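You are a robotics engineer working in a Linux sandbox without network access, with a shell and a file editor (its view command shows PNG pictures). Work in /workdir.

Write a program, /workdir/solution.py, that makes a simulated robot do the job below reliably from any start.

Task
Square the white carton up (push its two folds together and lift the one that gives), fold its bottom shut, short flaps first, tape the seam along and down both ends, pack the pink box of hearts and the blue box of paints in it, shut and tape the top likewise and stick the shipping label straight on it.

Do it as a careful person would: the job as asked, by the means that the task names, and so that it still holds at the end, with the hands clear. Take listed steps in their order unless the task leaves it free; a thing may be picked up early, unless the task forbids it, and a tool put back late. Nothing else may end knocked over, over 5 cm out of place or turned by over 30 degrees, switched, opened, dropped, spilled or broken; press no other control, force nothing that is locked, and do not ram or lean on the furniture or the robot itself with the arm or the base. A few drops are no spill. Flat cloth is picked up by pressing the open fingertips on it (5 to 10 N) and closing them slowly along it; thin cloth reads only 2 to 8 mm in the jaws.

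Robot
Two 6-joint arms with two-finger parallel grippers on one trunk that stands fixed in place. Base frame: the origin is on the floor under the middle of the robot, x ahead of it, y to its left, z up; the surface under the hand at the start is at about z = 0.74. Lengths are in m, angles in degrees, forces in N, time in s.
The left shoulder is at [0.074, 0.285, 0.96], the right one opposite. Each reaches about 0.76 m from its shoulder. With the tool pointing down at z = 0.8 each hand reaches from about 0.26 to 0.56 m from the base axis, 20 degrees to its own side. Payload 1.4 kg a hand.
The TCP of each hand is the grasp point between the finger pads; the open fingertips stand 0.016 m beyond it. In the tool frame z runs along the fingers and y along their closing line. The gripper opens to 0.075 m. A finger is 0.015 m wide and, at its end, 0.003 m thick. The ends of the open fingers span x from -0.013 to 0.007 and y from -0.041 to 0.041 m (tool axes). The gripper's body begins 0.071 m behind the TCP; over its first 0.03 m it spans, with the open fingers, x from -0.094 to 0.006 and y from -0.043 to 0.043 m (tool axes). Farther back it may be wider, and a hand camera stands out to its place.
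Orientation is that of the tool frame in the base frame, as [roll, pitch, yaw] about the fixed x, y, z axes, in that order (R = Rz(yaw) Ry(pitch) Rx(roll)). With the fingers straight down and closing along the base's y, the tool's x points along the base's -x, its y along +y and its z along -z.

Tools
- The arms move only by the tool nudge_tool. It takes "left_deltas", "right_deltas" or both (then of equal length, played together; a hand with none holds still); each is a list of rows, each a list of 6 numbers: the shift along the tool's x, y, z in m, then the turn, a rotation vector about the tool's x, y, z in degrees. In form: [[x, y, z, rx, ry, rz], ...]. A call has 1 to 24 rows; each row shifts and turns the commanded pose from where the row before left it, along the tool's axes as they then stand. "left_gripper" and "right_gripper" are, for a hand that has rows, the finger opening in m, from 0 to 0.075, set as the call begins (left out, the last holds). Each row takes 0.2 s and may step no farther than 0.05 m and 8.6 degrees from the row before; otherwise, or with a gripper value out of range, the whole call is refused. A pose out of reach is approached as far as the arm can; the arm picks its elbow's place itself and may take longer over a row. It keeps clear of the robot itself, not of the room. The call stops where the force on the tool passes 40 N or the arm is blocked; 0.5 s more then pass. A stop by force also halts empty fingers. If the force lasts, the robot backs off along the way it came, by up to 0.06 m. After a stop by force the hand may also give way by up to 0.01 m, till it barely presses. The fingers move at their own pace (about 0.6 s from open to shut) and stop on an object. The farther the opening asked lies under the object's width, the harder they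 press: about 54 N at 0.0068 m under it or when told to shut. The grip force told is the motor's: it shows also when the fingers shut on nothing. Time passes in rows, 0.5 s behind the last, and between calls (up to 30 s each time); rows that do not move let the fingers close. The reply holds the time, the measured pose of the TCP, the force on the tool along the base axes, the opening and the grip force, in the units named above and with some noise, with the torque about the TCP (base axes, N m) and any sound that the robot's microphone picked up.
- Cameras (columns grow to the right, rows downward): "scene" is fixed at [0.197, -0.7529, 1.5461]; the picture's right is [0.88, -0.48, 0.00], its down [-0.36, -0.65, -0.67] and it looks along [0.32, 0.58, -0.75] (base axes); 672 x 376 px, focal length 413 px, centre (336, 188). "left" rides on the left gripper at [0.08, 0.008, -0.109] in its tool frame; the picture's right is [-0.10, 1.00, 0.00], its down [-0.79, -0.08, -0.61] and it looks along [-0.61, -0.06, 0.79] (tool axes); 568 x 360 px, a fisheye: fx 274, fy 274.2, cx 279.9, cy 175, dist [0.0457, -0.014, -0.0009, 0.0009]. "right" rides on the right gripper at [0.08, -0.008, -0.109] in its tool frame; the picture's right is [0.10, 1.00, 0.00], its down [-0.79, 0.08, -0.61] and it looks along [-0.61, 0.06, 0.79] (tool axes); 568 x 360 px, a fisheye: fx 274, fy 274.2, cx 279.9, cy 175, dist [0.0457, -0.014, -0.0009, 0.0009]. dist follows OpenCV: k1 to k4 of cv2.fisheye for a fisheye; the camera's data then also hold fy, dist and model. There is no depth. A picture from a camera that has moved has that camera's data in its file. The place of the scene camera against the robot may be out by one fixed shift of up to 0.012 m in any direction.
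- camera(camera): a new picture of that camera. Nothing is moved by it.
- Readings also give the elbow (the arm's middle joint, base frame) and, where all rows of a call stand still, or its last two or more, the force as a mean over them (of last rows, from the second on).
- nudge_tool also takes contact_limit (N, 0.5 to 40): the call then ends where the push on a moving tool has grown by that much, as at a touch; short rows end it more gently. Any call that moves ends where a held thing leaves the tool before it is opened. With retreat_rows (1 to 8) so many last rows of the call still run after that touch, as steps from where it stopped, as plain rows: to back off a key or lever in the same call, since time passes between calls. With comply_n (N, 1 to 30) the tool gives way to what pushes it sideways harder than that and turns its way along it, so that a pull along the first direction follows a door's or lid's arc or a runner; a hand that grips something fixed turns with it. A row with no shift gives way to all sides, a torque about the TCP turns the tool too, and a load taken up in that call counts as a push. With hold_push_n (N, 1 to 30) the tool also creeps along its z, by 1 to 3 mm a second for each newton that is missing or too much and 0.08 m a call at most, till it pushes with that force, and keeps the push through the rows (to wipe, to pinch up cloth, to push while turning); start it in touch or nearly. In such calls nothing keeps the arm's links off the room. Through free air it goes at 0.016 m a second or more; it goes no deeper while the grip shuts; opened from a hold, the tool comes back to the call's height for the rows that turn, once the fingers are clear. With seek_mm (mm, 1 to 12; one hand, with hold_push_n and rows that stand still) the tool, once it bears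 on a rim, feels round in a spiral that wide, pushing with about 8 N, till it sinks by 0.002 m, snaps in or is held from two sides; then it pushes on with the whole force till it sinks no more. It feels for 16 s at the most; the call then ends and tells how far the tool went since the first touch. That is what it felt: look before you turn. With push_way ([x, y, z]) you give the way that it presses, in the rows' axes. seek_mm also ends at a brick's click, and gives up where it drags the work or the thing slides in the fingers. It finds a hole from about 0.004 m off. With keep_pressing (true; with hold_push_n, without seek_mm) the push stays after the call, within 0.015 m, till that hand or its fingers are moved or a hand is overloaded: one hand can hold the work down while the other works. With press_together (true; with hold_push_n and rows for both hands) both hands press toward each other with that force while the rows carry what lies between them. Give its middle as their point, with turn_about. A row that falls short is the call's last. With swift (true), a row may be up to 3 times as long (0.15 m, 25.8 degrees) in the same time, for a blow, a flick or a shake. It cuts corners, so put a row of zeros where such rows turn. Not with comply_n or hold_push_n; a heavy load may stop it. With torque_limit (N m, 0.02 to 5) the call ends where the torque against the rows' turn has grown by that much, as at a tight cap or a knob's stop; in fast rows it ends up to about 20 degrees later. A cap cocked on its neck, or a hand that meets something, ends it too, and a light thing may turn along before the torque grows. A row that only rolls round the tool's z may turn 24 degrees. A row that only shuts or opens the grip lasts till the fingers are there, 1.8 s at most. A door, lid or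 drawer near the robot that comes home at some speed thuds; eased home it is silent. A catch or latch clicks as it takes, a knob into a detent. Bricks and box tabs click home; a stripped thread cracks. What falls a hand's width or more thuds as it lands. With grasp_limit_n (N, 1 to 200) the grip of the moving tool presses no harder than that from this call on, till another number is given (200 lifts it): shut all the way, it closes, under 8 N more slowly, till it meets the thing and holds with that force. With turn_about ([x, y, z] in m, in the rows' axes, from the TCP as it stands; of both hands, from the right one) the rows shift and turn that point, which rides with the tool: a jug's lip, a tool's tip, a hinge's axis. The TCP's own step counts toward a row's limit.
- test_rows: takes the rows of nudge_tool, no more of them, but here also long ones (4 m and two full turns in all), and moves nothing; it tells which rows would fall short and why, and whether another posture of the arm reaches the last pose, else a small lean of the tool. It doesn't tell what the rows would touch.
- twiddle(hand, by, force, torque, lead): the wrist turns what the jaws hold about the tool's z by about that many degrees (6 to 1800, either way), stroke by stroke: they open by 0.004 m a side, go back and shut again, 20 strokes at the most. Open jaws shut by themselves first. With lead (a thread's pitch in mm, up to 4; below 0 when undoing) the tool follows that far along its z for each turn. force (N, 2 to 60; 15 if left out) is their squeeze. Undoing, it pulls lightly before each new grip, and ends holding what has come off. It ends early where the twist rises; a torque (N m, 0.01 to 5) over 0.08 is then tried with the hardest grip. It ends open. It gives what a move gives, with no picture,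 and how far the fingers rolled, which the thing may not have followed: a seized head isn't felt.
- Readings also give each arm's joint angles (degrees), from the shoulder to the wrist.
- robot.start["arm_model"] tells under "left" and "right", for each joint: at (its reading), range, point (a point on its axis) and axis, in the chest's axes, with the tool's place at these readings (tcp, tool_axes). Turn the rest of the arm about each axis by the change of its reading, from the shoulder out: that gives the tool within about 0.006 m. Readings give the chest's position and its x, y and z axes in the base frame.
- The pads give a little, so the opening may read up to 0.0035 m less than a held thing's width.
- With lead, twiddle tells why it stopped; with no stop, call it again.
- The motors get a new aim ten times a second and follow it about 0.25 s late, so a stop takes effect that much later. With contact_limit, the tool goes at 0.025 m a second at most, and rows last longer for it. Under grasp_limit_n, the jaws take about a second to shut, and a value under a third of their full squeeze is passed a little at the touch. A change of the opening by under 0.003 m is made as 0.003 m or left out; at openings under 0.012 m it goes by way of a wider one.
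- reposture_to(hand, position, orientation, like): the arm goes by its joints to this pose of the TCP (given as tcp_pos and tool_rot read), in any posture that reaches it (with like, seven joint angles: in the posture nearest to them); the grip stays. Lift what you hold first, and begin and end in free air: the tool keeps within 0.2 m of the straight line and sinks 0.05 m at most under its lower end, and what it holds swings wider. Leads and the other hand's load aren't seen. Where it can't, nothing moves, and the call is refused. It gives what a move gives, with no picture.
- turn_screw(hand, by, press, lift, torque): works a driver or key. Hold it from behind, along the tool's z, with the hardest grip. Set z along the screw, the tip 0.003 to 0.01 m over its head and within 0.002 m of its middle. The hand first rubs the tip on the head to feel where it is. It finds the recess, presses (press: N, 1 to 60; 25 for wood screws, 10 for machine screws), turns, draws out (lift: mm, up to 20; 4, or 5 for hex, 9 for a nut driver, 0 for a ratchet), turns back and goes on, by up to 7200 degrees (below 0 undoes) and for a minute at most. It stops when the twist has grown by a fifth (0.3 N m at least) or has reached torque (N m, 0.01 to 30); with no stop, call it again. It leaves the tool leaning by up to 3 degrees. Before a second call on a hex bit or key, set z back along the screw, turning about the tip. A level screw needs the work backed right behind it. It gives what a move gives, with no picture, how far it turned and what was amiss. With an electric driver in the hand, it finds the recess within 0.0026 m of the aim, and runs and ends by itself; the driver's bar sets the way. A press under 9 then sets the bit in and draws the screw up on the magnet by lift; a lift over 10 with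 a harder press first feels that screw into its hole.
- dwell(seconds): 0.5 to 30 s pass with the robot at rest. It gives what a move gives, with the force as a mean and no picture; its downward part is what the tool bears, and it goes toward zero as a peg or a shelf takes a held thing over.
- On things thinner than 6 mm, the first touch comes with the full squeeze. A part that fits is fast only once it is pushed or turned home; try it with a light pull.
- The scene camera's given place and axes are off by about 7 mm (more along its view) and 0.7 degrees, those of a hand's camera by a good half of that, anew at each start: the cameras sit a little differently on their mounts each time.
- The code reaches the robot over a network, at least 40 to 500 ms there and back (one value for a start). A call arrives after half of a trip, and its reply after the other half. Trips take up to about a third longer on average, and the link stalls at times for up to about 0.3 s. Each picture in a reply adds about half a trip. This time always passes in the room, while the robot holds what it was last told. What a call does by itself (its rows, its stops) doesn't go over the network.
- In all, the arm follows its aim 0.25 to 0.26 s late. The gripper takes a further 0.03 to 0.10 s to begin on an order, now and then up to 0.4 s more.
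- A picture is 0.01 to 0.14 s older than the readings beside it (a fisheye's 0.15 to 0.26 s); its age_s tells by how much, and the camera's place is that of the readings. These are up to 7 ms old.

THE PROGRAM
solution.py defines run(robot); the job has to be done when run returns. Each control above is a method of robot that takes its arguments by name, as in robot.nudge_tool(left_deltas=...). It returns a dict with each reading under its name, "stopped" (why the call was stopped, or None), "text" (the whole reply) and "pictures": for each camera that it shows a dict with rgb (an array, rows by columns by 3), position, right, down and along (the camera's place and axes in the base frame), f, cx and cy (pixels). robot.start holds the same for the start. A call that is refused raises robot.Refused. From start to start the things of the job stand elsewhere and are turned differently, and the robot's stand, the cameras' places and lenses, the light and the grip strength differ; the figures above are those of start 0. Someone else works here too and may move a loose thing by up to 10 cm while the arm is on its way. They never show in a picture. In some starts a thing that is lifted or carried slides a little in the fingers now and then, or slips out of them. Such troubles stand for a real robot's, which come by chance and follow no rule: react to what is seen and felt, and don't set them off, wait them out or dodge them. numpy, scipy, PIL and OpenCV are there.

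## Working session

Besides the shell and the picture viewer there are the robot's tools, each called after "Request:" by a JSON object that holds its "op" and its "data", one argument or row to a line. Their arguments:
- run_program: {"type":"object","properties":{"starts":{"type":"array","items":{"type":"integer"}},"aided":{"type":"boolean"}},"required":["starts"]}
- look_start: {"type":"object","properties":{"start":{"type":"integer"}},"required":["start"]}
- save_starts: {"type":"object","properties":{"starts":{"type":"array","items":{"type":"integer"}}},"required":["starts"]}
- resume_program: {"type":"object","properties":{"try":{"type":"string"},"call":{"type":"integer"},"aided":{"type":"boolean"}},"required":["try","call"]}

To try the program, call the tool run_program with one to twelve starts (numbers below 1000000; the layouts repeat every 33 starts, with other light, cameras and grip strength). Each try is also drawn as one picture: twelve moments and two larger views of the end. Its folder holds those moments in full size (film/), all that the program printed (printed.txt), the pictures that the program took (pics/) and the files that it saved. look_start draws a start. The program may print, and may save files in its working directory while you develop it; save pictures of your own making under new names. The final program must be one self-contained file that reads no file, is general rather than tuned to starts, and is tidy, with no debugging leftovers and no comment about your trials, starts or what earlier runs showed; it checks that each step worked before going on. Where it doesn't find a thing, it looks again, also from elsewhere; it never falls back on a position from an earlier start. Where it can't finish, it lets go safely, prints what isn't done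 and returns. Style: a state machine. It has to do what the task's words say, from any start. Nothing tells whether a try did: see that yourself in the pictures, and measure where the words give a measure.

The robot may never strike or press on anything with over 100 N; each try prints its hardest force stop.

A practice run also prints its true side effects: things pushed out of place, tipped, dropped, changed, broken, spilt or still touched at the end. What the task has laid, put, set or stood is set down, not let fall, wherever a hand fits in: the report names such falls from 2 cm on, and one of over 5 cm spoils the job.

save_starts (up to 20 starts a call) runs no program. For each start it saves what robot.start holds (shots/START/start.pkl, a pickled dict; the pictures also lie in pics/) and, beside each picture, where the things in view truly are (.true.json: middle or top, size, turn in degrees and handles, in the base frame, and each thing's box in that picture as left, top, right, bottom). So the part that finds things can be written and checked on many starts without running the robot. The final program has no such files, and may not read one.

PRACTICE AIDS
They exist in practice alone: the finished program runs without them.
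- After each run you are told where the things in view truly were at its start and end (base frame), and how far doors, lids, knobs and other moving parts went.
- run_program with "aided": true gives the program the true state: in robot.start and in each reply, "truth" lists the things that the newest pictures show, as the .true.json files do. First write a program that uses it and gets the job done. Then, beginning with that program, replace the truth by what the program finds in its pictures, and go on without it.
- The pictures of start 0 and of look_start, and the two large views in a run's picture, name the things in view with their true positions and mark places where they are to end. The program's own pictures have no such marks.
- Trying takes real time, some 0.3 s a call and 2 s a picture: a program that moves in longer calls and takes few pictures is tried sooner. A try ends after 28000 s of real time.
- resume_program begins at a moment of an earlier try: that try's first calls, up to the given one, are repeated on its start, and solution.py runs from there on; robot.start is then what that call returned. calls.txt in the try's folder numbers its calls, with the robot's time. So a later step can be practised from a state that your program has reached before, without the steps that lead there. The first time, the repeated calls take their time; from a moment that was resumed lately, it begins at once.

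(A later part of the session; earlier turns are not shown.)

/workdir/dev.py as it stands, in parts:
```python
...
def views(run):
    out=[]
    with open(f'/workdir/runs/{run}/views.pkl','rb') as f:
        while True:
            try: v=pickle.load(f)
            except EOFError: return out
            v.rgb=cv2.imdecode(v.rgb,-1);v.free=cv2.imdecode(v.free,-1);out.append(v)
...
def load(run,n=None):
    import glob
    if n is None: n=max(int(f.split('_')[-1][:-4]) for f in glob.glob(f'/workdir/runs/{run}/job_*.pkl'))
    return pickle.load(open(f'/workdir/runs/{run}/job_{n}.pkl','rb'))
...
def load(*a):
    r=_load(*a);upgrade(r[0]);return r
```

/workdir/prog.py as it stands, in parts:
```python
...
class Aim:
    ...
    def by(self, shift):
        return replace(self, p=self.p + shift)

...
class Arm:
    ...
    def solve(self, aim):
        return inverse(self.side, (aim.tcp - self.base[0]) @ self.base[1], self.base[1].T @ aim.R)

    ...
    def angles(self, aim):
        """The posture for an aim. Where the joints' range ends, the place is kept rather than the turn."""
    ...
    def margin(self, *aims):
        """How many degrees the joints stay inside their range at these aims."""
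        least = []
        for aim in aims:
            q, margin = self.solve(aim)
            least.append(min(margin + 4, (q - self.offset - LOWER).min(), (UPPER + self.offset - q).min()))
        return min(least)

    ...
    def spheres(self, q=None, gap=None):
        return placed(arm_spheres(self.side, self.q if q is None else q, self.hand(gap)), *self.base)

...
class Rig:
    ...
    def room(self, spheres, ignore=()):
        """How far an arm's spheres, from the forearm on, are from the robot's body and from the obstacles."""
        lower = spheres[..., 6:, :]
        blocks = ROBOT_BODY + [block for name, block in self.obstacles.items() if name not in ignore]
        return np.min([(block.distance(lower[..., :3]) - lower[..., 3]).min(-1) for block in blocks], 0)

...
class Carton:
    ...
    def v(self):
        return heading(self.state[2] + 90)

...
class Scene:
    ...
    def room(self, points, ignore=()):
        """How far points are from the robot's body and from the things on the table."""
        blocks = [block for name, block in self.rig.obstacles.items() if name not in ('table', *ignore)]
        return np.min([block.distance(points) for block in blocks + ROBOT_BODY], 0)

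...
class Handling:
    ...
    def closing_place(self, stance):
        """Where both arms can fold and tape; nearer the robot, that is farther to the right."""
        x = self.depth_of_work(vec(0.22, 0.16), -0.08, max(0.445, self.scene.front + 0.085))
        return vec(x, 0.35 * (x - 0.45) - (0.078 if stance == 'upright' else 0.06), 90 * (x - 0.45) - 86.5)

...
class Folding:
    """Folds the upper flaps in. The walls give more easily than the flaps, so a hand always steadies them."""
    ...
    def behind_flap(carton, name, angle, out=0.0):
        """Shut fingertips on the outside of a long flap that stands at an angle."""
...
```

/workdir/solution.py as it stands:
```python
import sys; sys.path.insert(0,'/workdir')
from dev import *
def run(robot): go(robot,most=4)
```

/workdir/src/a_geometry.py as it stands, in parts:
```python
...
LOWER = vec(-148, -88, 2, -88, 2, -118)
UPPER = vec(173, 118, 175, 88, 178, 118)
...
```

```bash
cd /workdir && cat src/j_closing.py; ./lg 205 260 101_start52 | grep -v "fit " | cut -c1-200
```

```text
# ---------------------------------------------------------------- folding and taping

class Folding:
    """Folds the upper flaps in. The walls give more easily than the flaps, so a hand always steadies them."""

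    def __init__(self, scene):
        self.scene, self.rig = scene, scene.rig
        self.left, self.right = self.rig.left, self.rig.right

    @staticmethod
    def pad(R, way, gap):
        """The tip of the finger whose pad faces along a way."""
        return TIP - np.sign(way @ R[:, 1]) * gap / 2 * Y

    def push_flap(self, arm, hinge, way, R):
        """Folds a short flap with a finger's pad, while the other hand bears against the push."""
        at, other = self.pad(R, way, 0.06), self.rig.other(arm)
        hold = other.aim

        def both(angle):
            push = 4.5 * min(1, 0.3 + angle / 30) * (cos(angle) * way - sin(angle) * Z)
            return {arm.name: Aim(hinge + 0.05 * (sin(angle) * way + cos(angle) * Z), R, at, push),
                    other.name: hold.pushing(hold.force - 3 * np.clip(min(angle / 15, 1.2 * cos(angle)), 0, 1) * way)}

        self.rig.move(**{arm.name: Aim(hinge - 0.02 * way + 0.052 * Z, R, at)}, jaws={arm.name: 0.06})
        for angles in np.array_split(np.linspace(0, 112, 13), 3):
            self.rig.move(**in_step(*map(both, angles)), gain=0.3)
        end = arm.here(at)
        self.rig.move(**{arm.name: [end.by(0.02 * Z), replace(end, p=at_height(end.p, hinge[2] + 0.06))],
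                         other.name: hold}, free=True)

    @staticmethod
    def end_hinges(carton):
        """The hinges of the short flaps, each with the way the hand is turned there."""
        forward = tool(carton.state[2] + 90, 20)
        return [(carton.at(side * (HALF_LENGTH - CARD / 2), 0, -0.004), R)
                for side, R in ((-1, turn(carton.v, -22) @ forward), (1, forward @ turn(Y, -8)))]

    def hover(self, carton):
        (left_hinge, left_R), (right_hinge, right_R) = self.end_hinges(carton)
        self.rig.travel(Aim(left_hinge + 0.095 * Z - 0.02 * carton.u, left_R, self.pad(left_R, carton.u, 0.06)),
                        Aim(right_hinge + 0.095 * Z, right_R), jaws=dict.fromkeys(SIDES, 0.06))

    def short_flaps(self, carton):
        rig, u = self.rig, carton.u
        (left_hinge, left_R), (right_hinge, right_R) = self.end_hinges(carton)
        pinch = Aim(right_hinge + 0.035 * Z, right_R)
        self.hover(carton)
        rig.move(right=pinch, times=2)
        rig.grip(right=0)
        rig.move(right=pinch.pushing(-3 * Z), gain=0)
        self.push_flap(self.left, left_hinge, u, left_R)
        stop = Aim(left_hinge - 0.004 * u - 0.015 * Z, left_R)
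        rig.move(left=[stop.by(0.065 * Z - 0.036 * u), stop.by(-0.021 * u)], jaws={'left': 0}, free=True)
        rig.move(left=stop)
        rig.move(right=pinch.by(0.01 * Z), gain=0, jaws={'right': 0.06}, still=4)
        self.push_flap(self.right, right_hinge, -u, right_R)
        rig.move([stop.by(0.005 * Z - 0.026 * u), stop.by(0.075 * Z - 0.046 * u)], pinch.by(0.055 * Z + 0.04 * u),
                 free=True)

    @staticmethod
    def straddle(carton, name, roll, gap, inset=0.014, up=0.0, press=0.0):
        """Jaws round the end of a long flap, the inner finger on the short flap. Rolling them folds the long one."""
        side, tilt = SIDES[name], 68
        roll = max(roll, 15) if name == 'right' else roll
        level = tool(azimuth(side * carton.u) + 0.15 * roll * (name == 'left'), tilt)
        at = vec(0.007, -np.sign(side * carton.v @ level[:, 1]) * gap / 2, 0.016 - 0.035 / sin(tilt))
        return Aim(carton.at(-side * LENGTH / 2, side * (0.071 - inset), up - 0.002 + 0.008 * sin(roll)),
                   level @ turn(Z, roll), at, -press * Z, Z if press > 3 else None)

    def long_flaps(self, carton):
        """Folds both long flaps so far that they hold the short ones down when they have sprung back.

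        That twists the carton on the table a little; gives how it is to be expected.
        """
        rig = self.rig

        def both(*arguments, **options):
            return [self.straddle(carton, name, *arguments, **options) for name in SIDES]

        above = both(0, 0.05, 0.025, 0.045)
        rig.travel(*(aim.back(0.02).by(0.055 * Z) for aim in above), jaws=dict.fromkeys(SIDES, 0.05))
        rig.move(*(aim.back(0.02).by(0.045 * Z) for aim in above))
        rig.move(*above)
        rig.move(*both(0, 0.05, 0.025, press=3), gain=0.3)
        rig.move(*both(0, 0.05, 0.025, press=7), gain=0.5)
        rig.move(*both(0, 0.022, press=7), jaws=dict.fromkeys(SIDES, 0.022), gain=0.5)
        for roll, gap, inset in ((20, 0.022, 0.014), (40, 0.028, 0.017), (58, 0.032, 0.018), (74, 0.032, 0.021),
                                 (86, 0.026, 0.029)):
            rig.move(*both(roll, gap, inset, press=8), gain=0.4, jaws=dict.fromkeys(SIDES, gap))
        for arm in rig.arms.values():
            arm.trim = np.zeros(6)
        rig.move(*both(60, 0.046, 0.03, 0.008), jaws=dict.fromkeys(SIDES, 0.046), gain=0.3)
        rig.move(*([aim.back(0.055), aim.back(0.06).by(0.05 * Z)] for aim in both(52, 0.046, 0.028, 0.008)), free=True)
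        return replace(carton, state=np.r_[carton.state[:4] + vec(0, 0, 5, 0), HALF_IN])

    @staticmethod
    def behind_flap(carton, name, angle, out=0.0):
        """Shut fingertips on the outside of a long flap that stands at an angle."""
        side = SIDES[name]
        way = side * carton.v
        outward = sin(angle) * Z - cos(angle) * way
        hinge = carton.at(-side * 0.03 * (max(angle, 40) - 30) / 60, -side * WIDTH / 2)
        return Aim(hinge + 0.052 * (sin(angle) * way + cos(angle) * Z) + (0.005 + out) * outward,
                   tool(azimuth(side * carton.u), 52), force=-(out == 0) * min(angle / 12, 6) * outward)

    def press_long_flaps(self, carton):
        """Each hand pushes a long flap right down, against the push of the other, so that both stay nearly shut."""
        rig, start = self.rig, min(carton.flaps[2:].min(), 40)

        def both(angle, out=0.0):
            return {name: self.behind_flap(carton, name, angle, out) for name in SIDES}

        rig.travel(**{name: aim.by(0.035 * Z) for name, aim in both(start, 0.016).items()}, jaws=dict.fromkeys(SIDES, 0))
        rig.move(**both(start, 0.012))
        for angles in np.array_split(np.linspace(start, 92, 12), 4):
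            rig.move(**in_step(*map(both, angles)), gain=0.3, step=0.015)
        rig.move(**in_step(both(70, 0.006), both(45, 0.012), both(45, 0.05)), free=True)

    def clasp(self, carton):
        """The left fingertips straddle both long flaps and press them shut."""
        rig = self.rig

        def hold(up, press=0.0):
            across = carton.slot.mean() * min(up / 0.06, 1)
            return Aim(carton.at(-0.024, across, up), tool(carton.state[2], 45), force=-press * Z)

        rig.travel(right=rest('right').by(-0.1 * Y))
        rig.travel(left=hold(0.095), jaws={'left': OPEN})
        rig.move(left=hold(0.07), times=2)
        rig.move(left=hold(0.03, 3), gain=0.2)
        for up, press, gap in ((0.02, 6, 0.06), (0.008, 9, 0.044)):
            rig.move(left=hold(up, press), jaws={'left': gap}, gain=0)
        rig.move(left=hold(0.005).pushing(-14 * Z, Z), gain=0, times=2)
        if self.left.point()[2] > carton.rim[2] + 0.02:
            raise Setback('the long flaps do not go down')

    def unclasp(self):
        self.rig.move(left=self.left.here().by(0.09 * Z), jaws={'left': OPEN}, free=True)


ROLLER_RADIUS, TAPE_DOWN = 0.013, 0.054
ROLLER_AT_WALL = HALF_LENGTH + ROLLER_RADIUS
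LEAST_TAPE = vec(0.034, 0.18, 0.034)


class Taping:
    """Runs the gun's roller up the right wall, along the seam and down the left wall of the shut carton.

    The arms cross at the left wall. A choice says how: the slant of the grip, the gun's last pitch,
    and the place (along, across) and turn (bearing, tilt, roll) of the left fingertips that hold the carton down.
    """

    def __init__(self, scene, choice):
        self.rig, self.carton = scene.rig, scene.carton
        self.left, self.right = self.rig.left, self.rig.right
        self.slant, self.pitch = choice[:2]
        self.hold = Aim(self.carton.at(*choice[2:4], 0.003), tool(self.carton.state[2] + choice[4], *choice[5:]))
        self.grip = gun_grasp(ZERO, self.slant, True).R

    @classmethod
    def planned(cls, scene):
        choice, _ = refine(lambda trial: -cls(scene, trial).leeway(), vec(0, 82, 0.02, -0.03, 30, 26, -60),
                           vec(-12, 76, -0.02, -0.045, -10, 10, -90), vec(18, 85, 0.05, 0.01, 80, 31, 0), scene.rig.random)
        return cls(scene, choice)

    def leeway(self):
        """How well the joints keep in their range and the arms clear of all else; 1 is enough."""
        left, right, wall = self.left, self.right, ROLLER_AT_WALL
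        alone = [self.roller(*pose) for pose in ((wall + 0.02, -0.06, -15), (0.06, 0.015, -12), (-0.06, 0.015, 40),
                                                 (-0.14, -0.05, 26))]
        crossed = [self.roller(-0.1, 0.012, self.pitch, (-1, -6)), self.roller(-wall - 0.004, -0.016, self.pitch),
                   self.roller(0.008 - wall, -TAPE_DOWN, self.pitch, (5, -1.5))]
        rights, lefts = ([arm.angles(aim) for aim in aims] for arm, aims in ((right, crossed), (left, [self.hold])))
        rights += [right.motor_angles(q, aim) + right.offset for q, aim in zip(rights, crossed)]
        lefts += [left.motor_angles(lefts[0], self.hold.pushing(-13 * Z)) + left.offset]
        taper = right.as_read(np.array(rights), 0.022)
        gun = np.array([placed(GRIPS['gun'].load.spheres, aim.tcp, aim.R @ self.grip.T) for aim in crossed])
        terms = vec(right.margin(*alone, *crossed) / 4, left.margin(self.hold) / 4,
                    (sphere_gap(left.as_read(np.array(lefts), 0)[:, None], taper).min() + 0.004) / 0.012,
                    sphere_gap(left.spheres(lefts[0], 0), gun).min() / 0.012,
                    (self.rig.room(taper, ['carton', 'gun']).min() + 0.022) / 0.012,
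                    (self.rig.room(gun, ['carton', 'gun']).min() + 0.005) / 0.008)
        return -np.log(np.exp(-2 * terms).sum()) / 2

    def roller(self, along, up, pitch, push=(0, 0), soft=None):
        """The roller's middle by the carton's rim. The gun points down, pitched toward the right."""
        u = self.carton.u
        gun = frame(-self.carton.v, sin(pitch) * u - cos(pitch) * Z)
        return Aim(self.carton.at(along, 0, up), gun @ self.grip, GUN_ROLLER @ self.grip, push[0] * u + push[1] * Z, soft)

    def roll(self, *arguments, gain=0.5, **options):
        """Moves the roller slowly; tells where it has got to, along the seam and above the rim."""
        self.rig.move(right=self.roller(*arguments, **options), gain=gain, step=0.008, angle=4)
        return np.array([self.carton.u, Z]) @ (self.right.point(self.right.aim.at) - self.carton.rim)

    def up_right_wall(self):
        """The roller is already rising as it meets the wall, since rolling back would cut the tape."""
        u, wall = self.carton.u, ROLLER_AT_WALL
        self.rig.travel(right=self.roller(wall + 0.055, -0.04, -15))
        for out, below in ((0.025, 0.014), (0.02, 0.012), (0.012, 0.006)):
            self.roll(wall + out, -TAPE_DOWN - below, -15)
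        self.roll(wall, -TAPE_DOWN + 0.004, -15, (-5, 0), gain=0.2)
        for up in (-0.032, -0.014):
            along, _ = self.roll(wall, up, -15, (-5, 0), u, gain=0.3)
        self.roll(along, -0.008, -15, (-1.5, 0), gain=0.3)
        if not any(self.roll(along, 0.018, -15, (0, 1), gain=0.7)[1] > 0.014 for _ in range(4)):
            raise Setback('the roller does not get over the rim')
        self.roll(along - 0.02, 0.018, -15, (-1, 0))
        self.roll(along - 0.025, 0.015, -15, (0, -10), gain=0.3)
        self.roll(0.06, 0.015, -12, (-1.5, -10), Z)

    def along_seam(self):
        here = self.left.here()
        self.rig.move(left=[here.by(0.02 * Z), here.by(0.04 * Z - 0.15 * self.carton.u)], free=True)
        self.rig.travel(left=aside('left'), jaws={'left': 0})
        for along, pitch in ((0.03, -5), (-0.005, 5), (-0.035, 20), (-0.06, 40), (-0.078, 60), (-0.086, self.pitch)):
            self.roll(along, 0.015, pitch, (-1.5, -10 if pitch < 50 else -7), Z)

    def down_left_wall(self):
        rig, hold, pitch, wall, u = self.rig, self.hold, self.pitch, ROLLER_AT_WALL, self.carton.u
        rig.travel(left=hold.by(0.03 * Z))
        rig.move(left=hold.by(0.012 * Z))
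        rig.move(left=hold.pushing(-5 * Z), gain=0)
        rig.move(left=self.left.here().pushing(-2 * u - 13 * Z), gain=0)
        top = (self.right.point(self.right.aim.at) - self.carton.rim)[2]
        for goal in np.arange(-0.094, -0.14, -0.006):
            along, up = self.roll(goal, top, pitch, (-1, -5), gain=0)
            if up < top - 0.005:
                break
        if not any(self.roll(min(along, -wall), -0.016, pitch, (0, -0.5), gain=0.4)[1] < -0.009 for _ in range(4)):
            raise Setback('the roller does not get over the rim')
        for goal, push in ((-0.022, 3), (-0.028, 5), (-0.04, 5), (-0.05, 5), (-TAPE_DOWN, 5)):
            along, up = self.roll(-wall, goal, pitch, (push, -1.5), u, gain=0.3)
            if up > goal + 0.02:
                raise Setback('the roller does not get down the wall')
        self.roll(along, up, pitch, (0, -1), gain=0)
        rig.move(left=hold.by(0.03 * Z), free=True)
        rig.travel(left=aside('left'))
        return along

    def cut(self, along):
        """Pitches the blade against the tape, then takes the gun away."""
        self.rig.heard = ''
        self.rig.move(right=[self.roller(along - 0.004, -TAPE_DOWN, pitch) for pitch in (60, 45, 30)], free=True)
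        for out, up in ((0.02, -0.05), (0.02, 0.06), (0.05, 0.11)):
            if up < 0.1 or 'snap' not in self.rig.heard:
                self.rig.move(right=self.roller(along - out, up, 26), free=True)
        if 'snap' not in self.rig.heard:
            raise Setback('the tape is not cut')

    def lay(self):
        self.up_right_wall()
        self.along_seam()
        self.cut(self.down_left_wall())
#205 long_flaps:2280 l e[-3 0 -2] 1d F[0 0 1] R1 g50 r e[1 0 -1] 0d F[0 0 0] R2 g50 BW=94 Bb=-2 Lb=50 Rb=66 Bt=2 |380 -62 861 y-85 t90
#206 long_flaps:2281 l e[0 1 0] 0d F[1 0 0] R2 g50 r e[0 -2 -2] 0d F[0 1 0] R1 g50 BW=94 Bb=-2 Lb=50 Rb=66 Bt=2 |380 -62 861 y-85 t90
#207 long_flaps:2282 l e[1 -2 4] 1d F[-1 1 -4] R5 g50 r e[-5 0 1] 2d F[1 2 -5] R4 g50 BW=93 Bb=-2 Lb=102 Rb=106 |380 -61 861 y-85 t90
#208 long_flaps:2283 l e[2 0 -2] 0d F[-1 1 -6] R6 g50 L41/4 r e[-4 0 -1] 1d F[2 2 -9] R10 g50 BW=93 Bb=-2 Lb=112 Rb=108 Bt=2 |380 -61 861 y-85 t90
#209 long_flaps:2284 l e[2 -2 -2] 1d F[-1 1 -8] R9 g23 L44/4 r e[0 -1 -1] 1d F[1 1 -8] R9 g22 BW=89 Fb=6 Lb=112 Rb=109 Bt=2 |383 -62 861 y-88 t90
#210 long_flaps:2287 l e[3 0 -1] 2d F[0 0 -9] R11 g23 L61/5 r e[1 1 -2] 1d F[1 1 -9] R11 g22 BW=88 Bb=14 Fb=9 Lb=108 Rb=108 Bt=2 |384 -62 861 y-88 t90
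#211 long_flaps:2287 l e[2 -1 1] 1d F[0 0 -10] R10 g28 L69/7 r e[5 2 -2] 3d F[0 0 -9] R11 g28 BW=91 Bb=28 Fb=20 Lb=103 Rb=105 |386 -61 861 y-85 t90
#212 long_flaps:2287 l e[4 3 2] 1d F[1 -2 -10] R10 g32 L74/8 r e[4 3 -2] 3d F[0 -1 -8] R12 g32 BW=91 Bb=34 Fb=29 Lb=101 Rb=102 |385 -61 861 y-83 t90
#213 long_flaps:2287 l e[4 5 3] 1d F[0 -2 -9] R9 g32 L76/8 r e[0 4 -1] 2d F[1 -2 -6] R10 g32 L40/7 BW=91 Bb=46 Fb=41 Lb=100 Rb=100 |385 -62 861 y-81 t90
#214 long_flaps:2287 l e[12 6 11] 4d F[-2 1 0] R1 g26 L86/11 r e[1 8 4] 8d F[0 0 -1] R4 g22 L42/7 BW=93 Bb=60 Fb=53 Lb=93 Rb=111 Bt=3 |390 -58 866 y-81 t92 >> ['stopped in row
#215 long_flaps:2287 l e[2 6 6] 2d F[-3 -1 -7] R10 g26 L76/9 r e[0 5 -1] 3d F[0 -5 -4] R10 g27 BW=93 Bb=60 Fb=55 Lb=95 Rb=103 Ft=3 |388 -60 861 y-80 t90
#216 long_flaps:2290 l e[-1 -1 1] 0d F[0 0 1] R4 g46 r e[-1 -2 0] 4d F[2 2 -1] R4 g46 BW=93 Bb=32 Fb=26 Lb=88 Rb=90 |386 -70 861 y-78 t90
#217 long_flaps:2291 l e[-2 -4 -6] 2d F[0 2 3] R2 g46 r e[1 1 -3] 4d F[2 -2 5] R1 g46 BW=90 Bb=26 Fb=24 Lb=83 Rb=83 |391 -56 862 y-80 t90
== #220 387s close_carton
== #220 387s press_long_flaps
#221 press_long_flaps:2311 l e[-3 -2 -2] 1d F[0 1 2] R4 g0 r e[31 -1 -8] 8d F[-1 -1 2] R3 g0 BW=90 Bb=26 Fb=24 Lb=83 Rb=83 |391 -56 862 y-80 t90 >> ['right hand out of reach,a
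!! SETBACK Setback a hand fell short of its way [('press_long_flaps',2705),('press_long_flaps',2311),('travel',657),('move',542),('after_stop',566)]
== #221 390s recover
#224 draw_back:579 l e[0 0 0] 0d F[0 0 0] R1 g24 r e[-2 -1 -6] 1d F[-1 0 0] R3 g24 BW=90 Bb=26 Fb=24 Lb=83 Rb=83 |391 -56 862 y-80 t90
#225 step_clear:596 l e[4 0 -1] 0d F[0 0 0] R2 g24 BW=90 Bb=26 Fb=24 Lb=83 Rb=83 |391 -56 862 y-80 t90
#226 step_clear:596 r e[12 1 14] 6d F[-4 -1 -2] R9 g24 BW=90 Bb=26 Fb=24 Lb=83 Rb=83 |391 -56 862 y-80 t90
#227 step_clear:596 r e[18 2 12] 6d F[-4 -1 -2] R3 g24 BW=90 Bb=26 Fb=24 Lb=83 Rb=83 |391 -56 862 y-80 t90
#229 405s recover:2836 l e[-1 0 -2] 1d F[0 0 1] R4 g24 r e[0 0 0] 1d F[0 0 0] R4 g24 Bb=26 Fb=24 Lb=83 Rb=83 |391 -56 862 y-80 t90
#231 look_again:1541 l e[1 0 -3] 0d F[0 1 1] R4 g75 BW=90 Bb=26 Fb=24 Lb=83 Rb=83 |391 -56 862 y-80 t90
#233 look_again:1541 r e[0 -2 1] 1d F[0 1 0] R2 g75 BW=90 Bb=26 Fb=24 Lb=83 Rb=83 |391 -56 862 y-80 t90
== #234 410s close_carton
== #234 410s press_long_flaps
#235 press_long_flaps:2311 r e[32 9 12] 12d F[-7 -4 -1] R5 g0 BW=90 Bb=26 Fb=24 Lb=83 Rb=83 |391 -56 862 y-80 t90
#236 press_long_flaps:2311 l e[-1 2 -2] 1d F[0 0 0] R2 g0 BW=90 Bb=26 Fb=24 Lb=83 Rb=83 |391 -56 862 y-80 t90
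#237 press_long_flaps:2312 l e[-1 1 -1] 0d F[0 0 0] R1 g0 r e[1 0 -9] 1d F[0 0 1] R6 g0 BW=90 Bb=26 Fb=24 Lb=83 Rb=83 |391 -56 862 y-80 t90
#238 press_long_flaps:2314 l e[0 -2 4] 1d F[2 1 -2] R6 g0 r e[-17 -2 -9] 5d F[0 0 0] R5 g0 G32/30/33/31 BW=90 Bb=26 Fb=27 Lb=83 Rb=83 |406 -67 866 y-74 t92
#239 press_long_flaps:2314 l e[-8 -11 6] 3d F[3 3 -4] R8 g0 L46/5 r e[-11 -4 -14] 4d F[-1 -1 1] R5 g0 BW=90 Bb=26 Fb=37 Lb=85 Rb=85 |407 -69 862 y-73 t90
#240 press_long_flaps:2314 l e[-10 -18 13] 5d F[3 5 -7] R11 g0 L69/7 r e[7 5 -5] 3d F[-2 -3 -1] R8 g0 BW=90 Bb=26 Fb=50 Lb=87 Rb=87 |407 -69 861 y-73 t90
#241 press_long_flaps:2314 l e[6 1 5] 2d F[0 0 -10] R10 g0 L64/6 r e[6 3 2] 3d F[0 -3 -2] R5 g0 BW=91 Bb=36 Fb=90 Lb=90 Rb=90 |405 -66 861 y-73 t90
#242 press_long_flaps:2315 l e[0 0 -5] 1d F[-1 1 1] R4 g0 r e[28 5 1] 9d F[-4 -2 0] R2 g0 BW=91 Bb=26 Fb=44 Lb=87 Rb=85 |456 -96 862 y-53 t90
#247 look_again:1541 l e[0 0 -3] 1d F[0 0 1] R3 g75 BW=91 Bb=26 Fb=44 Lb=87 Rb=85 |459 -98 861 y-51 t90
#249 look_again:1541 r e[-1 -1 1] 0d F[0 0 -1] R3 g75 BW=91 Bb=22 Fb=40 Lb=87 Rb=84 |498 -111 861 y-39 t90
#251 look_again:1541 l e[1 3 0] 0d F[0 -1 -1] R6 g75 BW=91 Bb=22 Fb=40 Lb=87 Rb=84 |498 -111 861 y-39 t90
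#253 look_again:1541 r e[-1 0 0] 0d F[0 0 0] R3 g75 BW=91 Bb=22 Fb=40 Lb=87 Rb=84 |498 -111 861 y-39 t90
!! SETBACK Setback the carton is not as expected [('press_long_flaps',2706),('look_at_carton',2654),('measure',1600)]
== #254 467s recover
#255 draw_back:579 l e[0 0 0] 0d F[0 0 0] R1 g75 r e[0 0 0] 0d F[0 0 1] R1 g75 BW=91 Bb=22 Fb=40 Lb=87 Rb=84 |498 -111 861 y-39 t90
#256 474s recover:2836 l e[-1 0 -1] 0d F[0 0 0] R4 g75 r e[0 1 -2] 0d F[0 0 1] R1 g75 Bb=22 Fb=40 Lb=87 Rb=84 |498 -111 861 y-39 t90
#258 look_again:1541 l e[-2 -1 -2] 0d F[0 0 0] R5 g75 BW=91 Bb=22 Fb=40 Lb=87 Rb=84 |498 -111 861 y-39 t90
#260 look_again:1541 r e[0 0 0] 1d F[-1 -1 2] R3 g75 BW=91 Bb=22 Fb=40 Lb=87 Rb=84 |498 -111 861 y-39 t90
```

```bash
cd /workdir && grep -E "^#221|^#214" runs/101_start52/log.txt | cut -c1-500; grep -E "^#21[5-9]|^#220" runs/101_start55/log.txt | cut -c1-400; cat > t41.py <<'E'
from dev import *
job,st,T=load('101_start52',220)
sc=job.scene;rig=job.rig;c=sc.carton;print(c.state,sc.front,job.handling.closing_place(c.stance))
for ang,out,up in ((24,0.016,0.035),(24,0.012,0),(40,0,0),(60,0,0),(92,0,0),(45,0.05,0)):
  for n,a in rig.arms.items():
    aim=Folding.behind_flap(c,n,ang,out).by(up*Z)
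    q,m=a.solve(aim);print(n,ang,q.round(0),m.round(1),a.margin(aim).round(1),(a.angles(aim)-q).round(0),rig.room(a.spheres(a.angles(aim),0),['carton']).round(3))
print(LOWER,UPPER,rig.right.offset)
for k,b in rig.obstacles.items(): print(k,b)
E
python3 t41.py; cat src/a_geometry.py | sed -n 1,250p
```

```text
#214 381s fold_long_flaps/long_flaps:2287 l e[12 6 11] 4d F[-2 1 0] R1 g26 L86/11 r e[1 8 4] 8d F[0 0 -1] R4 g22 L42/7 BW=93 Bb=60 Fb=53 Lb=93 Rb=111 Bt=3 |390 -58 866 y-81 t92 >> ['stopped in row 4 (right hand): the held thing left the tool; the commanded pose is now the measured one']
#221 390s press_long_flaps/press_long_flaps:2311 l e[-3 -2 -2] 1d F[0 1 2] R4 g0 r e[31 -1 -8] 8d F[-1 -1 2] R3 g0 BW=90 Bb=26 Fb=24 Lb=83 Rb=83 |391 -56 862 y-80 t90 >> ['right hand out of reach, approached as far as the arm can: row 10 (row 10: joint 4 at its end (1 is at the shoulder); short by 0.011 m and 3.0 degrees']
#215 pic left measure/pictures:1537
#216 pic right measure/pictures:1537
#217 382s take_gun/turn_round:1848 l e[11 -4 -5] 1d F[-5 -1 6] R3 g0 BW=90 Bb=46 Fb=48 Lb=87 Rb=87 Ft=2 |383 -70 861 y-86 t90
#218 389s pick/hover:1705 r e[164 57 -56] 22d F[-37 -13 41] R13 g61 L189/19 Rb=87 |383 -70 861 y-86 t90
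#219 pic scene find/pictures:1537
[  0.458  -0.046 -81.563  89.174  83.519  85.383  26.786  23.8  ] 0.1920000000000001 [  0.445  -0.062 -86.95 ]
left 24 [ 36.  17.  89.  32.  56. -32.] 53.8 54.3 [0. 0. 0. 0. 0. 0.] 0.137
right 24 [ 17.  61.  14.  95.  39. -76.] -7.5 -4.4 [-0. -3.  6. -7. -0.  3.] 0.093
left 24 [ 36.  19.  96.  24.  56. -32.] 53.5 54.1 [0. 0. 0. 0. 0. 0.] 0.138
right 24 [ 17.  56.  31.  83.  39. -76.] 2.8 6.8 [0. 0. 0. 0. 0. 0.] 0.081
left 40 [ 33.  23.  92.  25.  54. -34.] 52.0 52.6 [0. 0. 0. 0. 0. 0.] 0.143
right 40 [ 17.  44.  55.  70.  39. -76.] 16.3 20.3 [0. 0. 0. 0. 0. 0.] 0.097
left 60 [ 31.  25.  92.  24.  53. -36.] 50.7 51.2 [0. 0. 0. 0. 0. 0.] 0.137
right 60 [ 16.  40.  64.  66.  39. -77.] 22.0 24.9 [0. 0. 0. 0. 0. 0.] 0.094
left 92 [ 29.  26.  96.  20.  51. -39.] 49.1 49.6 [0. 0. 0. 0. 0. 0.] 0.11
right 92 [ 14.  39.  73.  61.  38. -80.] 26.9 29.8 [0. 0. 0. 0. 0. 0.] 0.082
left 45 [ 36.  16.  94.  28.  56. -32.] 53.9 54.4 [0. 0. 0. 0. 0. 0.] 0.137
right 45 [ 16.  63.  14.  94.  39. -77.] -6.1 -3.2 [-0. -3.  6. -6. -0.  2.] 0.082
[-148.  -88.    2.  -88.    2. -118.] [173. 118. 175.  88. 178. 118.] [-0.522  0.333  0.714  2.904  0.022  2.753]
table Block(middle=array([0.7 , 0.  , 0.64]), size=array([1.2, 3. , 0.2]), bearing=0.0)
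gun Block(middle=array([ 0.402, -0.51 ,  0.598]), size=array([0.31 , 0.125, 0.4  ]), bearing=np.float64(9.290283365368508))
label Block(middle=array([0.557, 0.117, 0.615]), size=array([0.14 , 0.118, 0.4  ]), bearing=np.float64(-0.7381189361056066))
leaflet Block(middle=array([ 0.731, -0.205,  0.74 ]), size=array([0.136, 0.431, 0.54 ]), bearing=np.float64(-0.2472301957286847))
blue box Block(middle=array([0.27 , 0.34 , 0.575]), size=array([0.12 , 0.048, 0.4  ]), bearing=np.float64(125.80049617572182))
pink box Block(middle=array([0.371, 0.341, 0.58 ]), size=array([0.115, 0.055, 0.4  ]), bearing=np.float64(125.89511102859919))
carton Block(middle=array([ 0.458, -0.046,  0.858]), size=array([0.209, 0.147, 0.236]), bearing=np.float64(-81.5626416935367))
"""Square up, fold, tape, pack and label a carton with a two-armed robot.

The program is a state machine (class Job). Lengths are in m, angles in degrees, forces in N,
all in the robot's base frame unless a name says otherwise.
"""
from collections import Counter
from contextlib import suppress
from copy import copy
from dataclasses import dataclass, field, replace
from functools import partial
from itertools import combinations, product

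import cv2
import numpy as np
from scipy.optimize import lsq_linear
from scipy.spatial.transform import Rotation


class Setback(Exception):
    """A step did not give the result that it should."""


class OutOfReach(Setback):
    """No plan for a step was found."""


TROUBLES = Setback, ValueError, IndexError, cv2.error  # the last three come of pictures that show too little


# ---------------------------------------------------------------- geometry

X, Y, Z = np.eye(3)
ZERO = np.zeros(3)
LEVEL = X + Y
TABLE = 0.74


def vec(*values):
    return np.array(values, float)


def norm(v):
    return np.linalg.norm(v, axis=-1)


def unit(v):
    return v / np.maximum(norm(v), 1e-12)[..., None]


def sin(angle):
    return np.sin(np.radians(angle))


def cos(angle):
    return np.cos(np.radians(angle))


def wrap(angle, period=360):
    return (angle + period / 2) % period - period / 2


def heading(angle):
    return vec(cos(angle), sin(angle), 0)


def azimuth(v):
    return np.degrees(np.arctan2(v[1], v[0]))


def at_height(p, z):
    return vec(p[0], p[1], z)


def turn(axis, angle=1.0):
    """The rotation by the rotation vector axis * angle."""
    return Rotation.from_rotvec(axis * angle, degrees=True).as_matrix()


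def turn_between(a, b):
    """The rotation vector from orientation a to b, in a's axes."""
    return Rotation.from_matrix(a.T @ b).as_rotvec(degrees=True)


def frame(z, x):
    z = unit(z)
    x = unit(x - z * (x @ z))
    return np.column_stack([x, np.cross(z, x), z])


def tool(bearing, tilt, roll=0.0):
    """A hand whose fingers point down, raised by tilt toward bearing and rolled about themselves."""
    return turn(Z, bearing) @ turn(Y, 180 - tilt) @ turn(Z, roll)


@dataclass
class Block:
    """An upright box: its middle, its size and the bearing of its first side."""
    middle: np.ndarray
    size: np.ndarray
    bearing: float = 0.0

    def distance(self, points):
        local = np.abs((points - self.middle) @ turn(Z, self.bearing)) - self.size / 2
        return norm(np.maximum(local, 0)) + np.minimum(local.max(-1), 0)

    def corners(self):
        signs = np.array(list(product((-0.5, 0.5), repeat=3)))
        return self.middle + (signs * self.size) @ turn(Z, self.bearing).T


def bounding(points, bearing):
    local = points.reshape(-1, 3) @ turn(Z, bearing)
    return Block(turn(Z, bearing) @ (local.min(0) + local.max(0)) / 2, np.ptp(local, axis=0), bearing)


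def cheapest(plans, failure):
    """The plan with the least cost, which is its first item, without that cost."""
    best = min(plans, key=lambda plan: plan[0], default=[np.inf])
    if not np.isfinite(best[0]):
        raise OutOfReach(failure)
    return best[1:]


def refine(cost, start, low, high, random):
    """The values between two bounds that cost least, sought by ever narrower random trials, and their cost."""
    best, spread = start, (high - low) / 6
    for _ in range(14):
        trials = np.vstack([best, np.clip(best + spread * random.normal(size=(40, len(start))), low, high)])
        costs = [cost(trial) for trial in trials]
        elite = trials[np.argsort(costs)[:7]]
        best, spread = elite[0], 0.65 * spread + 0.35 * elite.std(0)
    return best, min(costs)


def beads(start, end, radius, count):
    """A row of spheres (x, y, z, radius)."""
    return np.c_[np.linspace(start, end, count), np.full(count, radius)]


def placed(spheres, p, R):
    """Spheres given in the frame (p, R), in the base frame; p and R may be stacks."""
    middles = spheres[..., :3] @ np.swapaxes(R, -1, -2) + p[..., None, :]
    return np.concatenate([middles, np.broadcast_to(spheres[..., 3:], middles[..., :1].shape)], -1)


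# ---------------------------------------------------------------- kinematics

SIDES = {'left': 1, 'right': -1}
LOWER = vec(-148, -88, 2, -88, 2, -118)
UPPER = vec(173, 118, 175, 88, 178, 118)
UPPER_ARM, FOREARM, ELBOW_STEP, WRIST_LINK = 0.264, 0.245, 0.06, 0.074
WRIST_TO_TCP = vec(0.044, 0, 0.1663)
TIP = vec(-0.003, 0, 0.016)
OPEN = 0.075
ROBOT_BODY = [Block(vec(-0.05, 0, 0.45), vec(0.4, 0.9, 0.8)), Block(vec(-0.045, 0, 1.3), vec(0.14, 0.14, 1)),
              *(Block(vec(0.06, 0.3 * side, 0.8), vec(0.19, 0.2, 0.3)) for side in SIDES.values())]


def shoulder(side):
    return vec(0.06, 0.3 * side, 0.96)


def linkage(side, q):
    """Joint points, joint axes, TCP and tool orientation for joint angles q (or a stack of them)."""
    q1, q2, q3, q4, q5, q6 = np.moveaxis(np.asarray(q, float)[..., None], -2, 0)
    out = cos(q1) * X - side * sin(q1) * Y
    across, up = np.cross(Z, out), np.broadcast_to(Z, out.shape)

    def pitched(angle):
        return cos(angle) * out - sin(angle) * up, sin(angle) * out + cos(angle) * up

    fore, fore_up = pitched(q2 + q3 - 90)
    link, link_up = pitched(q2 + q3 + q4 - 90)
    yaw, roll = side * (q5 - 90), -side * q6
    z, y = cos(yaw) * link + sin(yaw) * across, cos(yaw) * across - sin(yaw) * link
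    R = np.stack([sin(roll) * y - cos(roll) * link_up, cos(roll) * y + sin(roll) * link_up, z], -1)
    base = shoulder(side) + 0.02 * out
    elbow = base + UPPER_ARM * pitched(q2)[1]
    knuckle = elbow + FOREARM * fore + ELBOW_STEP * fore_up
    wrist = knuckle + WRIST_LINK * link
    points = np.stack([base - 0.02 * out, base, elbow, knuckle, wrist, wrist], -2)
    axes = np.stack([-side * up, across, across, across, side * link_up, -side * z], -2)
    return points, axes, wrist + R @ WRIST_TO_TCP, R


def forward(side, q):
    return linkage(side, q)[2:]


def inverse(side, p, R):
    """Joint angles for a TCP pose, and how many degrees they are inside their range (below 0: outside)."""
    wrist = p - R @ WRIST_TO_TCP - shoulder(side)
    bearing = azimuth(wrist)
    out, across = heading(bearing), heading(bearing + 90)
    x, y, z = R.T
    pitch = wrap(np.degrees(np.arctan2(-z[2], z @ out)) - 90) + 90
    yaw = np.degrees(np.arcsin(np.clip(z @ across, -1, 1)))
    roll = np.degrees(np.arctan2(x @ across, y @ across))
    ahead, above = wrist @ out - 0.02 - WRIST_LINK * cos(pitch), wrist[2] + WRIST_LINK * sin(pitch)
    span, fore = np.hypot(ahead, above), np.hypot(FOREARM, ELBOW_STEP)
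    bend = np.arccos(np.clip((span ** 2 - UPPER_ARM ** 2 - fore ** 2) / (2 * UPPER_ARM * fore), -1, 1))
    q2 = np.degrees(np.arctan2(ahead, above) - np.arctan2(fore * np.sin(bend), UPPER_ARM + fore * np.cos(bend)))
    q3 = np.degrees(bend + np.arctan2(ELBOW_STEP, FOREARM))
    q = vec(-side * bearing, q2, q3, pitch - q2 - q3 + 90, 90 + side * yaw, -side * roll)
    return q, min((q - LOWER).min(), (UPPER - q).min(), 500 * (UPPER_ARM + fore - span))


def jacobian(side, q, point):
    """Shift of a point on the hand and turn of the hand, for a radian of each joint."""
    points, axes = linkage(side, q)[:2]
    return np.vstack([np.cross(axes, point - points).T, axes.T])


def hand_spheres(gap):
    parts = [beads((-0.044, 0, -0.11), (-0.044, 0, -0.17), 0.036, 3),
             beads((-0.004, -0.036, -0.074), (-0.004, 0.036, -0.074), 0.015, 4),
             beads((0.01, 0, -0.125), (0.07, 0, -0.12), 0.008, 4), [(0.087, 0, -0.118, 0.024)]]
    for sign in (1, -1):
        y = sign * gap / 2
        parts += [beads((0, y + sign * 0.002, 0.010), (0, y + sign * 0.005, -0.026), 0.008, 5),
                  beads((-0.001, y + sign * 0.008, -0.041), (-0.001, y + sign * 0.012, -0.057), 0.013, 2),
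                  beads((-0.012, y + sign * 0.003, -0.002), (-0.065, y + sign * 0.008, -0.06), 0.008, 7),
                  beads((-0.016, y + sign * 0.007, -0.03), (-0.03, y + sign * 0.01, -0.056), 0.013, 3),
                  beads((-0.016, sign * 0.026, -0.09), (-0.076, sign * 0.026, -0.086), 0.021, 3)]
    return np.vstack(parts)


def arm_spheres(side, q, hand):
    """Spheres that cover an arm, with those of the hand given in the tool frame."""
    points, axes, p, R = linkage(side, q)
    _, base, elbow, knuckle, wrist, _ = np.moveaxis(points, -2, 0)
    back, fore = side * axes[..., 4, :], unit(knuckle - elbow)
    up = np.cross(fore, axes[..., 2, :])
    housing, sideways = elbow + 0.03 * fore + 0.052 * up, 0.022 * axes[..., 2, :]
    links = [(base, elbow, 0.04, 6), (elbow - sideways, housing - sideways, 0.043, 2),
             (elbow + sideways, housing + sideways, 0.043, 2),
             (elbow + 0.055 * fore + 0.072 * up, knuckle + 0.012 * up, 0.055, 6),
             (knuckle + 0.03 * back, wrist + 0.065 * back, 0.037, 3), (wrist, wrist, 0.037, 1)]
    parts = []
    for start, end, radius, count in links:
        middles = np.linspace(start, end, count, axis=-2)
        parts.append(np.concatenate([middles, np.full_like(middles[..., :1], radius)], -1))
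    return np.concatenate(parts + [placed(hand, p, R)], -2)


def sphere_gap(a, b):
    """The least gap between two sets of spheres; either may be a stack."""
    square = ((a[..., :3] ** 2).sum(-1)[..., :, None] + (b[..., :3] ** 2).sum(-1)[..., None, :]
              - 2 * a[..., :3] @ np.swapaxes(b[..., :3], -1, -2))
    return (np.sqrt(np.maximum(square, 0)) - a[..., :, None, 3] - b[..., None, :, 3]).min((-1, -2))
```

```bash
cd /workdir && W=220 ./lg 205 250 101_start55 | grep -v "fit "; sed -n '215,226p' runs/101_start55/calls.txt | cut -c1-200; ls runs/101_start55/pics | sed -n '100,130p' | tr '\n' ' '
```

```text
== #205 348s close_carton
== #205 348s press_long_flaps
#206 press_long_flaps:2311 l e[0 1 -4] 0d F[0 0 0] R4 g0 BW=90 Bb=28 Fb=27 Lb=84 Rb=84 |391 -71 861 y-81 t90
#207 press_long_flaps:2311 r e[66 17 16] 19d F[-13 -7 -2] R13 g0 L69/19 BW=90 Bb=28 Fb=27 Lb=84 Rb=84 |391 -71 861 y-81 t90
#208 press_long_flaps:2312 l e[-8 -2 -1] 2d F[2 -1 -1] R3 g0 r e[7 1 -18] 1d F[-2 -2 3] R7 g0 BW=90 Bb=28 Fb=28 Lb=84 Rb=84 |374 -72 861 y-84 t88
#209 press_long_flaps:2314 l e[-7 -2 0] 1d F[4 1 -3] R5 g0 r e[-4 -3 1] 2d F[-2 -1 0] R6 g0 G33/28/36/18 BW=90 Bb=38 Fb=40 Lb=86 Rb=86 Bt=2 |386 -70 861 y-86 t90
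#210 press_long_flaps:2314 l e[-6 -7 1] 1d F[3 3 -3] R7 g0 L46/5 r e[-2 4 4] 1d F[-3 -2 -2] R8 g0 G39/27/38/39 BW=90 Bb=58 Fb=58 Lb=87 Rb=87 Bt=2 |385 -70 861 y-86 t90
#211 press_long_flaps:2314 l e[12 9 -10] 3d F[0 1 -4] R5 g0 r e[-5 -4 -3] 2d F[-1 -1 -4] R7 g0 BW=90 Bb=83 Fb=90 Lb=90 Rb=90 Ft=2 |383 -70 861 y-86 t90
#212 press_long_flaps:2314 l e[7 -3 6] 2d F[-1 2 -6] R8 g0 L59/5 r e[-1 2 6] 1d F[0 -1 -5] R7 g0 BW=90 Bb=90 Fb=90 Lb=90 Rb=90 Ft=2 |383 -70 861 y-86 t90
#213 press_long_flaps:2315 l e[-1 1 -3] 0d F[0 0 0] R3 g0 r e[58 13 24] 17d F[-11 -5 -2] R6 g0 L66/17 BW=90 Bb=46 Fb=48 Lb=87 Rb=87 Ft=2 |384 -70 861 y-86 t90
== #216 371s close_carton
   leeway 2.46 slant 6 pitch 84 hold [-0.046  0.01   0.003] [ 0.43 -0.29 -0.86]
== #216 371s take_gun
#217 turn_round:1848 l e[11 -4 -5] 1d F[-5 -1 6] R3 g0 BW=90 Bb=46 Fb=48 Lb=87 Rb=87 Ft=2 |383 -70 861 y-86 t90
#218 hover:1705 r e[164 57 -56] 22d F[-37 -13 41] R13 g61 L189/19 Rb=87 |383 -70 861 y-86 t90
#221 hover:1705 r e[172 25 -57] 25d F[-51 -4 51] R11 g60 L190/27 Rb=87 |383 -70 861 y-86 t90
#223 hover:1705 r e[239 12 -48] 32d F[2 1 -1] R5 g60 L256/25  |383 -70 861 y-86 t90 >> ['stopped in row 6 (right hand): the force on the tool passed its limit at 40 N (the readings are from after the stop); the commanded
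!! SETBACK Setback stopped in row 6 (right hand): the force on the tool passed its limit at 40 N (the readings are from after the stop); the commanded pose is now the measured one [('take_gun',2719),('turn_round',1849),(
== #223 401s recover
#224 draw_back:579 l e[0 0 0] 0d F[0 0 0] R1 g24 r e[-5 0 -1] 1d F[1 0 -1] R6 g60  |383 -70 861 y-86 t90
#225 step_clear:596 r e[-23 3 -15] 4d F[4 0 -4] R4 g60 Rb=87 |383 -70 861 y-86 t90
#226 step_clear:596 r e[-15 -3 -7] 4d F[4 -1 -3] R3 g60 Rb=87 |383 -70 861 y-86 t90
#227 409s recover:2836 l e[-3 -1 -4] 1d F[0 0 2] R4 g24 r e[-10 -2 6] 4d F[4 -1 -4] R3 g60 BW=90 Bb=46 Fb=48 Lb=87 Rb=87 Ft=2 |383 -70 861 y-86 t90
#230 look_again:1541 l e[-2 1 -2] 0d F[0 0 0] R5 g75 BW=90 Bb=46 Fb=48 Lb=87 Rb=87 Ft=2 |383 -70 861 y-86 t90
#232 look_again:1541 r e[-1 -6 13] 4d F[8 9 -7] R2 g75 BW=90 Bb=46 Fb=48 Lb=87 Rb=87 Ft=2 |383 -70 861 y-86 t90
== #233 420s close_carton
   leeway 2.16 slant 3 pitch 85 hold [-0.041 -0.004  0.003] [ 0.44 -0.18 -0.88]
== #233 420s take_gun
#235 turn_round:1848 l e[0 -2 0] 0d F[0 0 -1] R2 g75 BW=90 Bb=46 Fb=48 Lb=87 Rb=87 Ft=2 |383 -70 861 y-86 t90
#236 hover:1705 r e[-11 -6 13] 2d F[3 -1 -7] R1 g60  |383 -70 861 y-86 t90
#239 go:1683 r e[-23 10 3] 5d F[3 -1 -3] R2 g60  |383 -70 861 y-86 t90
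#240 go:1683 r e[-8 4 1] 1d F[3 -1 -4] R2 g60  |383 -70 861 y-86 t90
#241 go:1683 r e[3 -4 3] 1d F[3 -1 -5] R4 g60  |383 -70 861 y-86 t90
#242 seize:1712 r e[4 -4 3] 1d F[3 -1 -5] R5 g22  |383 -70 861 y-86 t90
#243 go:1683 r e[-10 2 4] 3d F[2 -1 -3] R6 g22 H[-56 26 13][37 8 0]  |383 -70 861 y-86 t90
#244 put:1728 r e[-19 4 2] 4d F[3 -1 -2] R6 g22 H[-55 11 13][37 -6 -1] Rb=87 |383 -70 861 y-86 t90
#245 go:1683 r e[-21 7 4] 4d F[4 -1 -4] R3 g22 H[-56 11 12][37 -6 -3] Rb=87 |383 -70 861 y-86 t90
#246 go:1683 r e[0 -3 4] 0d F[3 -1 -5] R4 g22 H[-55 12 12][37 -5 -2]  |383 -70 861 y-86 t90
#247 go:1683 r e[-3 3 5] 1d F[4 -2 -10] R8 g22 H[-56 12 11][36 -5 -2] Rb=87 |383 -70 861 y-86 t90
#248 go:1683 r e[-2 3 3] 0d F[3 -2 -8] R7 g22 Rb=87 |383 -70 861 y-86 t90
#249 let_go:1725 r e[-1 0 1] 0d F[3 -1 -6] R2 g60  |383 -70 861 y-86 t90
#250 go:1683 r e[-9 2 6] 3d F[2 -2 -4] R1 g60 Rb=87 |383 -70 861 y-86 t90
215 371.7 s camera
216 371.9 s camera
217 382.1 s nudge_tool
218 388.7 s nudge_tool
219 388.8 s camera
220 396.0 s nudge_tool
221 397.2 s nudge_tool
222 397.3 s camera
223 400.7 s nudge_tool
224 402.6 s nudge_tool
225 404.2 s nudge_tool
226 405.9 s nudge_tool
150_left.png 151_right.json 151_right.png 172_scene.json 172_scene.png 173_left.json 173_left.png 174_right.json 174_right.png 191_scene.json 191_scene.png 192_left.json 192_left.png 193_right.json 193_right.png 215_scene.json 215_scene.png 216_left.json 216_left.png 217_right.json 217_right.png 233_scene.json 233_scene.png 234_left.json 234_left.png 235_right.json 235_right.png 245_scene.json 245_scene.png 246_left.json 246_left.png 
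```

```bash
cd /workdir && cat > t42.py <<'E'
from dev import *
vs=[v for v in views('101_start55') if v.camera=='scene' and 185<v.n<235]
print([v.n for v in vs])
im=np.vstack([np.hstack([v.rgb for v in vs[:2]]),np.hstack([v.rgb for v in vs[2:4]])])
cv2.imwrite('v/a.png',im[...,::-1])
E
python3 t42.py
```

```text
[186, 203, 214, 219, 222, 228]
```

View /workdir/v/a.png

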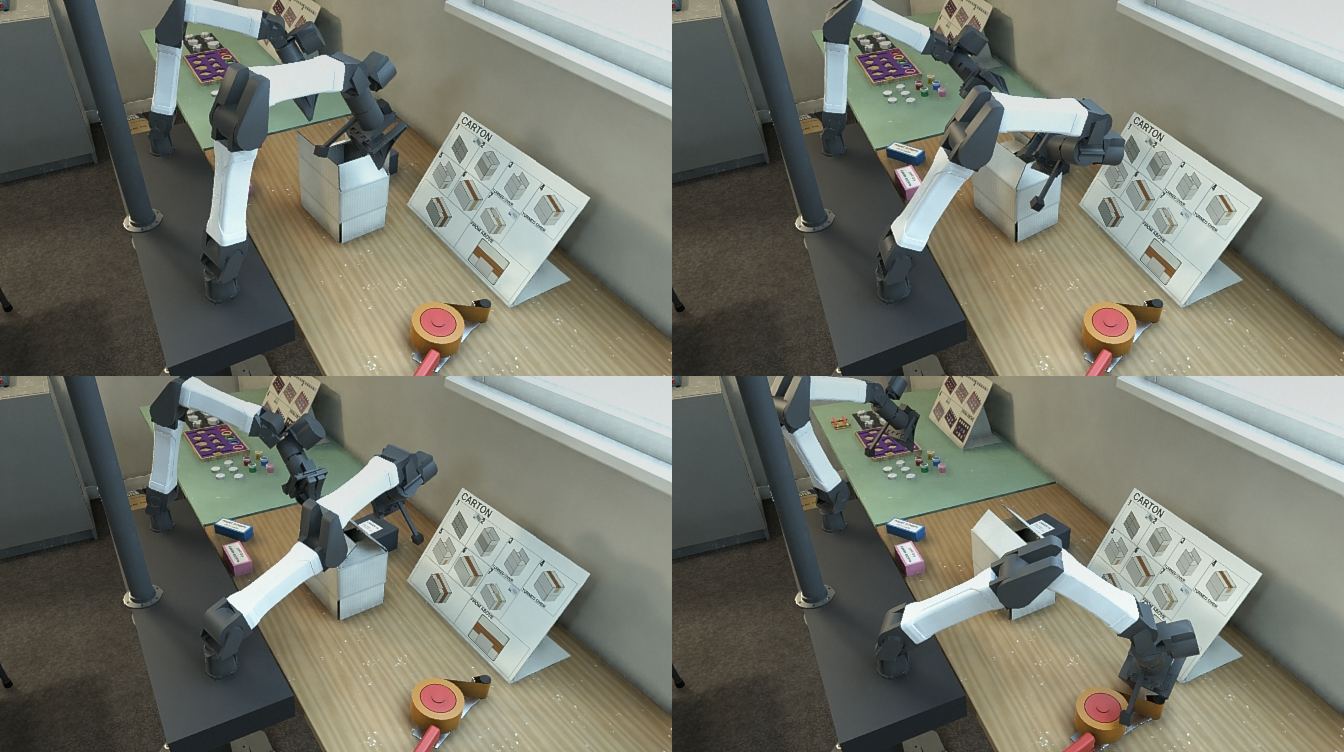

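```bash
cd /workdir && cat > t43.py <<'E'
import re,glob,collections
C=collections.defaultdict(list)
for f in glob.glob('runs/101_*/log.txt'):
    for l in open(f):
        m=re.match(r'#(\d+) \d+s (\S+)',l)
        if not m: continue
        for h,x,y,z,d in re.findall(r'([lr]) e\[(-?\d+) (-?\d+) (-?\d+)\] (\d+)d',l):
            e=(int(x)**2+int(y)**2+int(z)**2)**.5
            if e>24 or int(d)>=9: C[m[2].split('/')[-1]+' '+h].append(f"{f[14:16]}:{e:.0f}/{d}")
for k,v in sorted(C.items()): print(k,len(v),' '.join(v[:10]))
E
python3 t43.py
```

```text
go:1683 r 2 55:25/5 55:24/4
hover:1705 r 3 55:182/22 55:183/25 55:244/32
over_bend:2119 r 6 53:30/5 52:30/7 48:31/5 51:30/6 55:31/6 49:31/6
over_bend:2120 r 6 53:34/6 52:35/7 48:36/6 51:33/7 55:34/7 49:35/6
over_bend:2124 r 6 53:28/3 52:24/2 48:30/3 51:29/3 55:27/3 49:30/3
press_long_flaps:2311 r 3 52:32/8 52:35/12 55:70/19
press_long_flaps:2314 l 1 52:24/5
press_long_flaps:2315 r 2 52:28/9 55:64/17
roll:2391 r 4 59:25/4 57:29/5 54:28/4 54:25/4
step_clear:596 r 1 55:28/4
```

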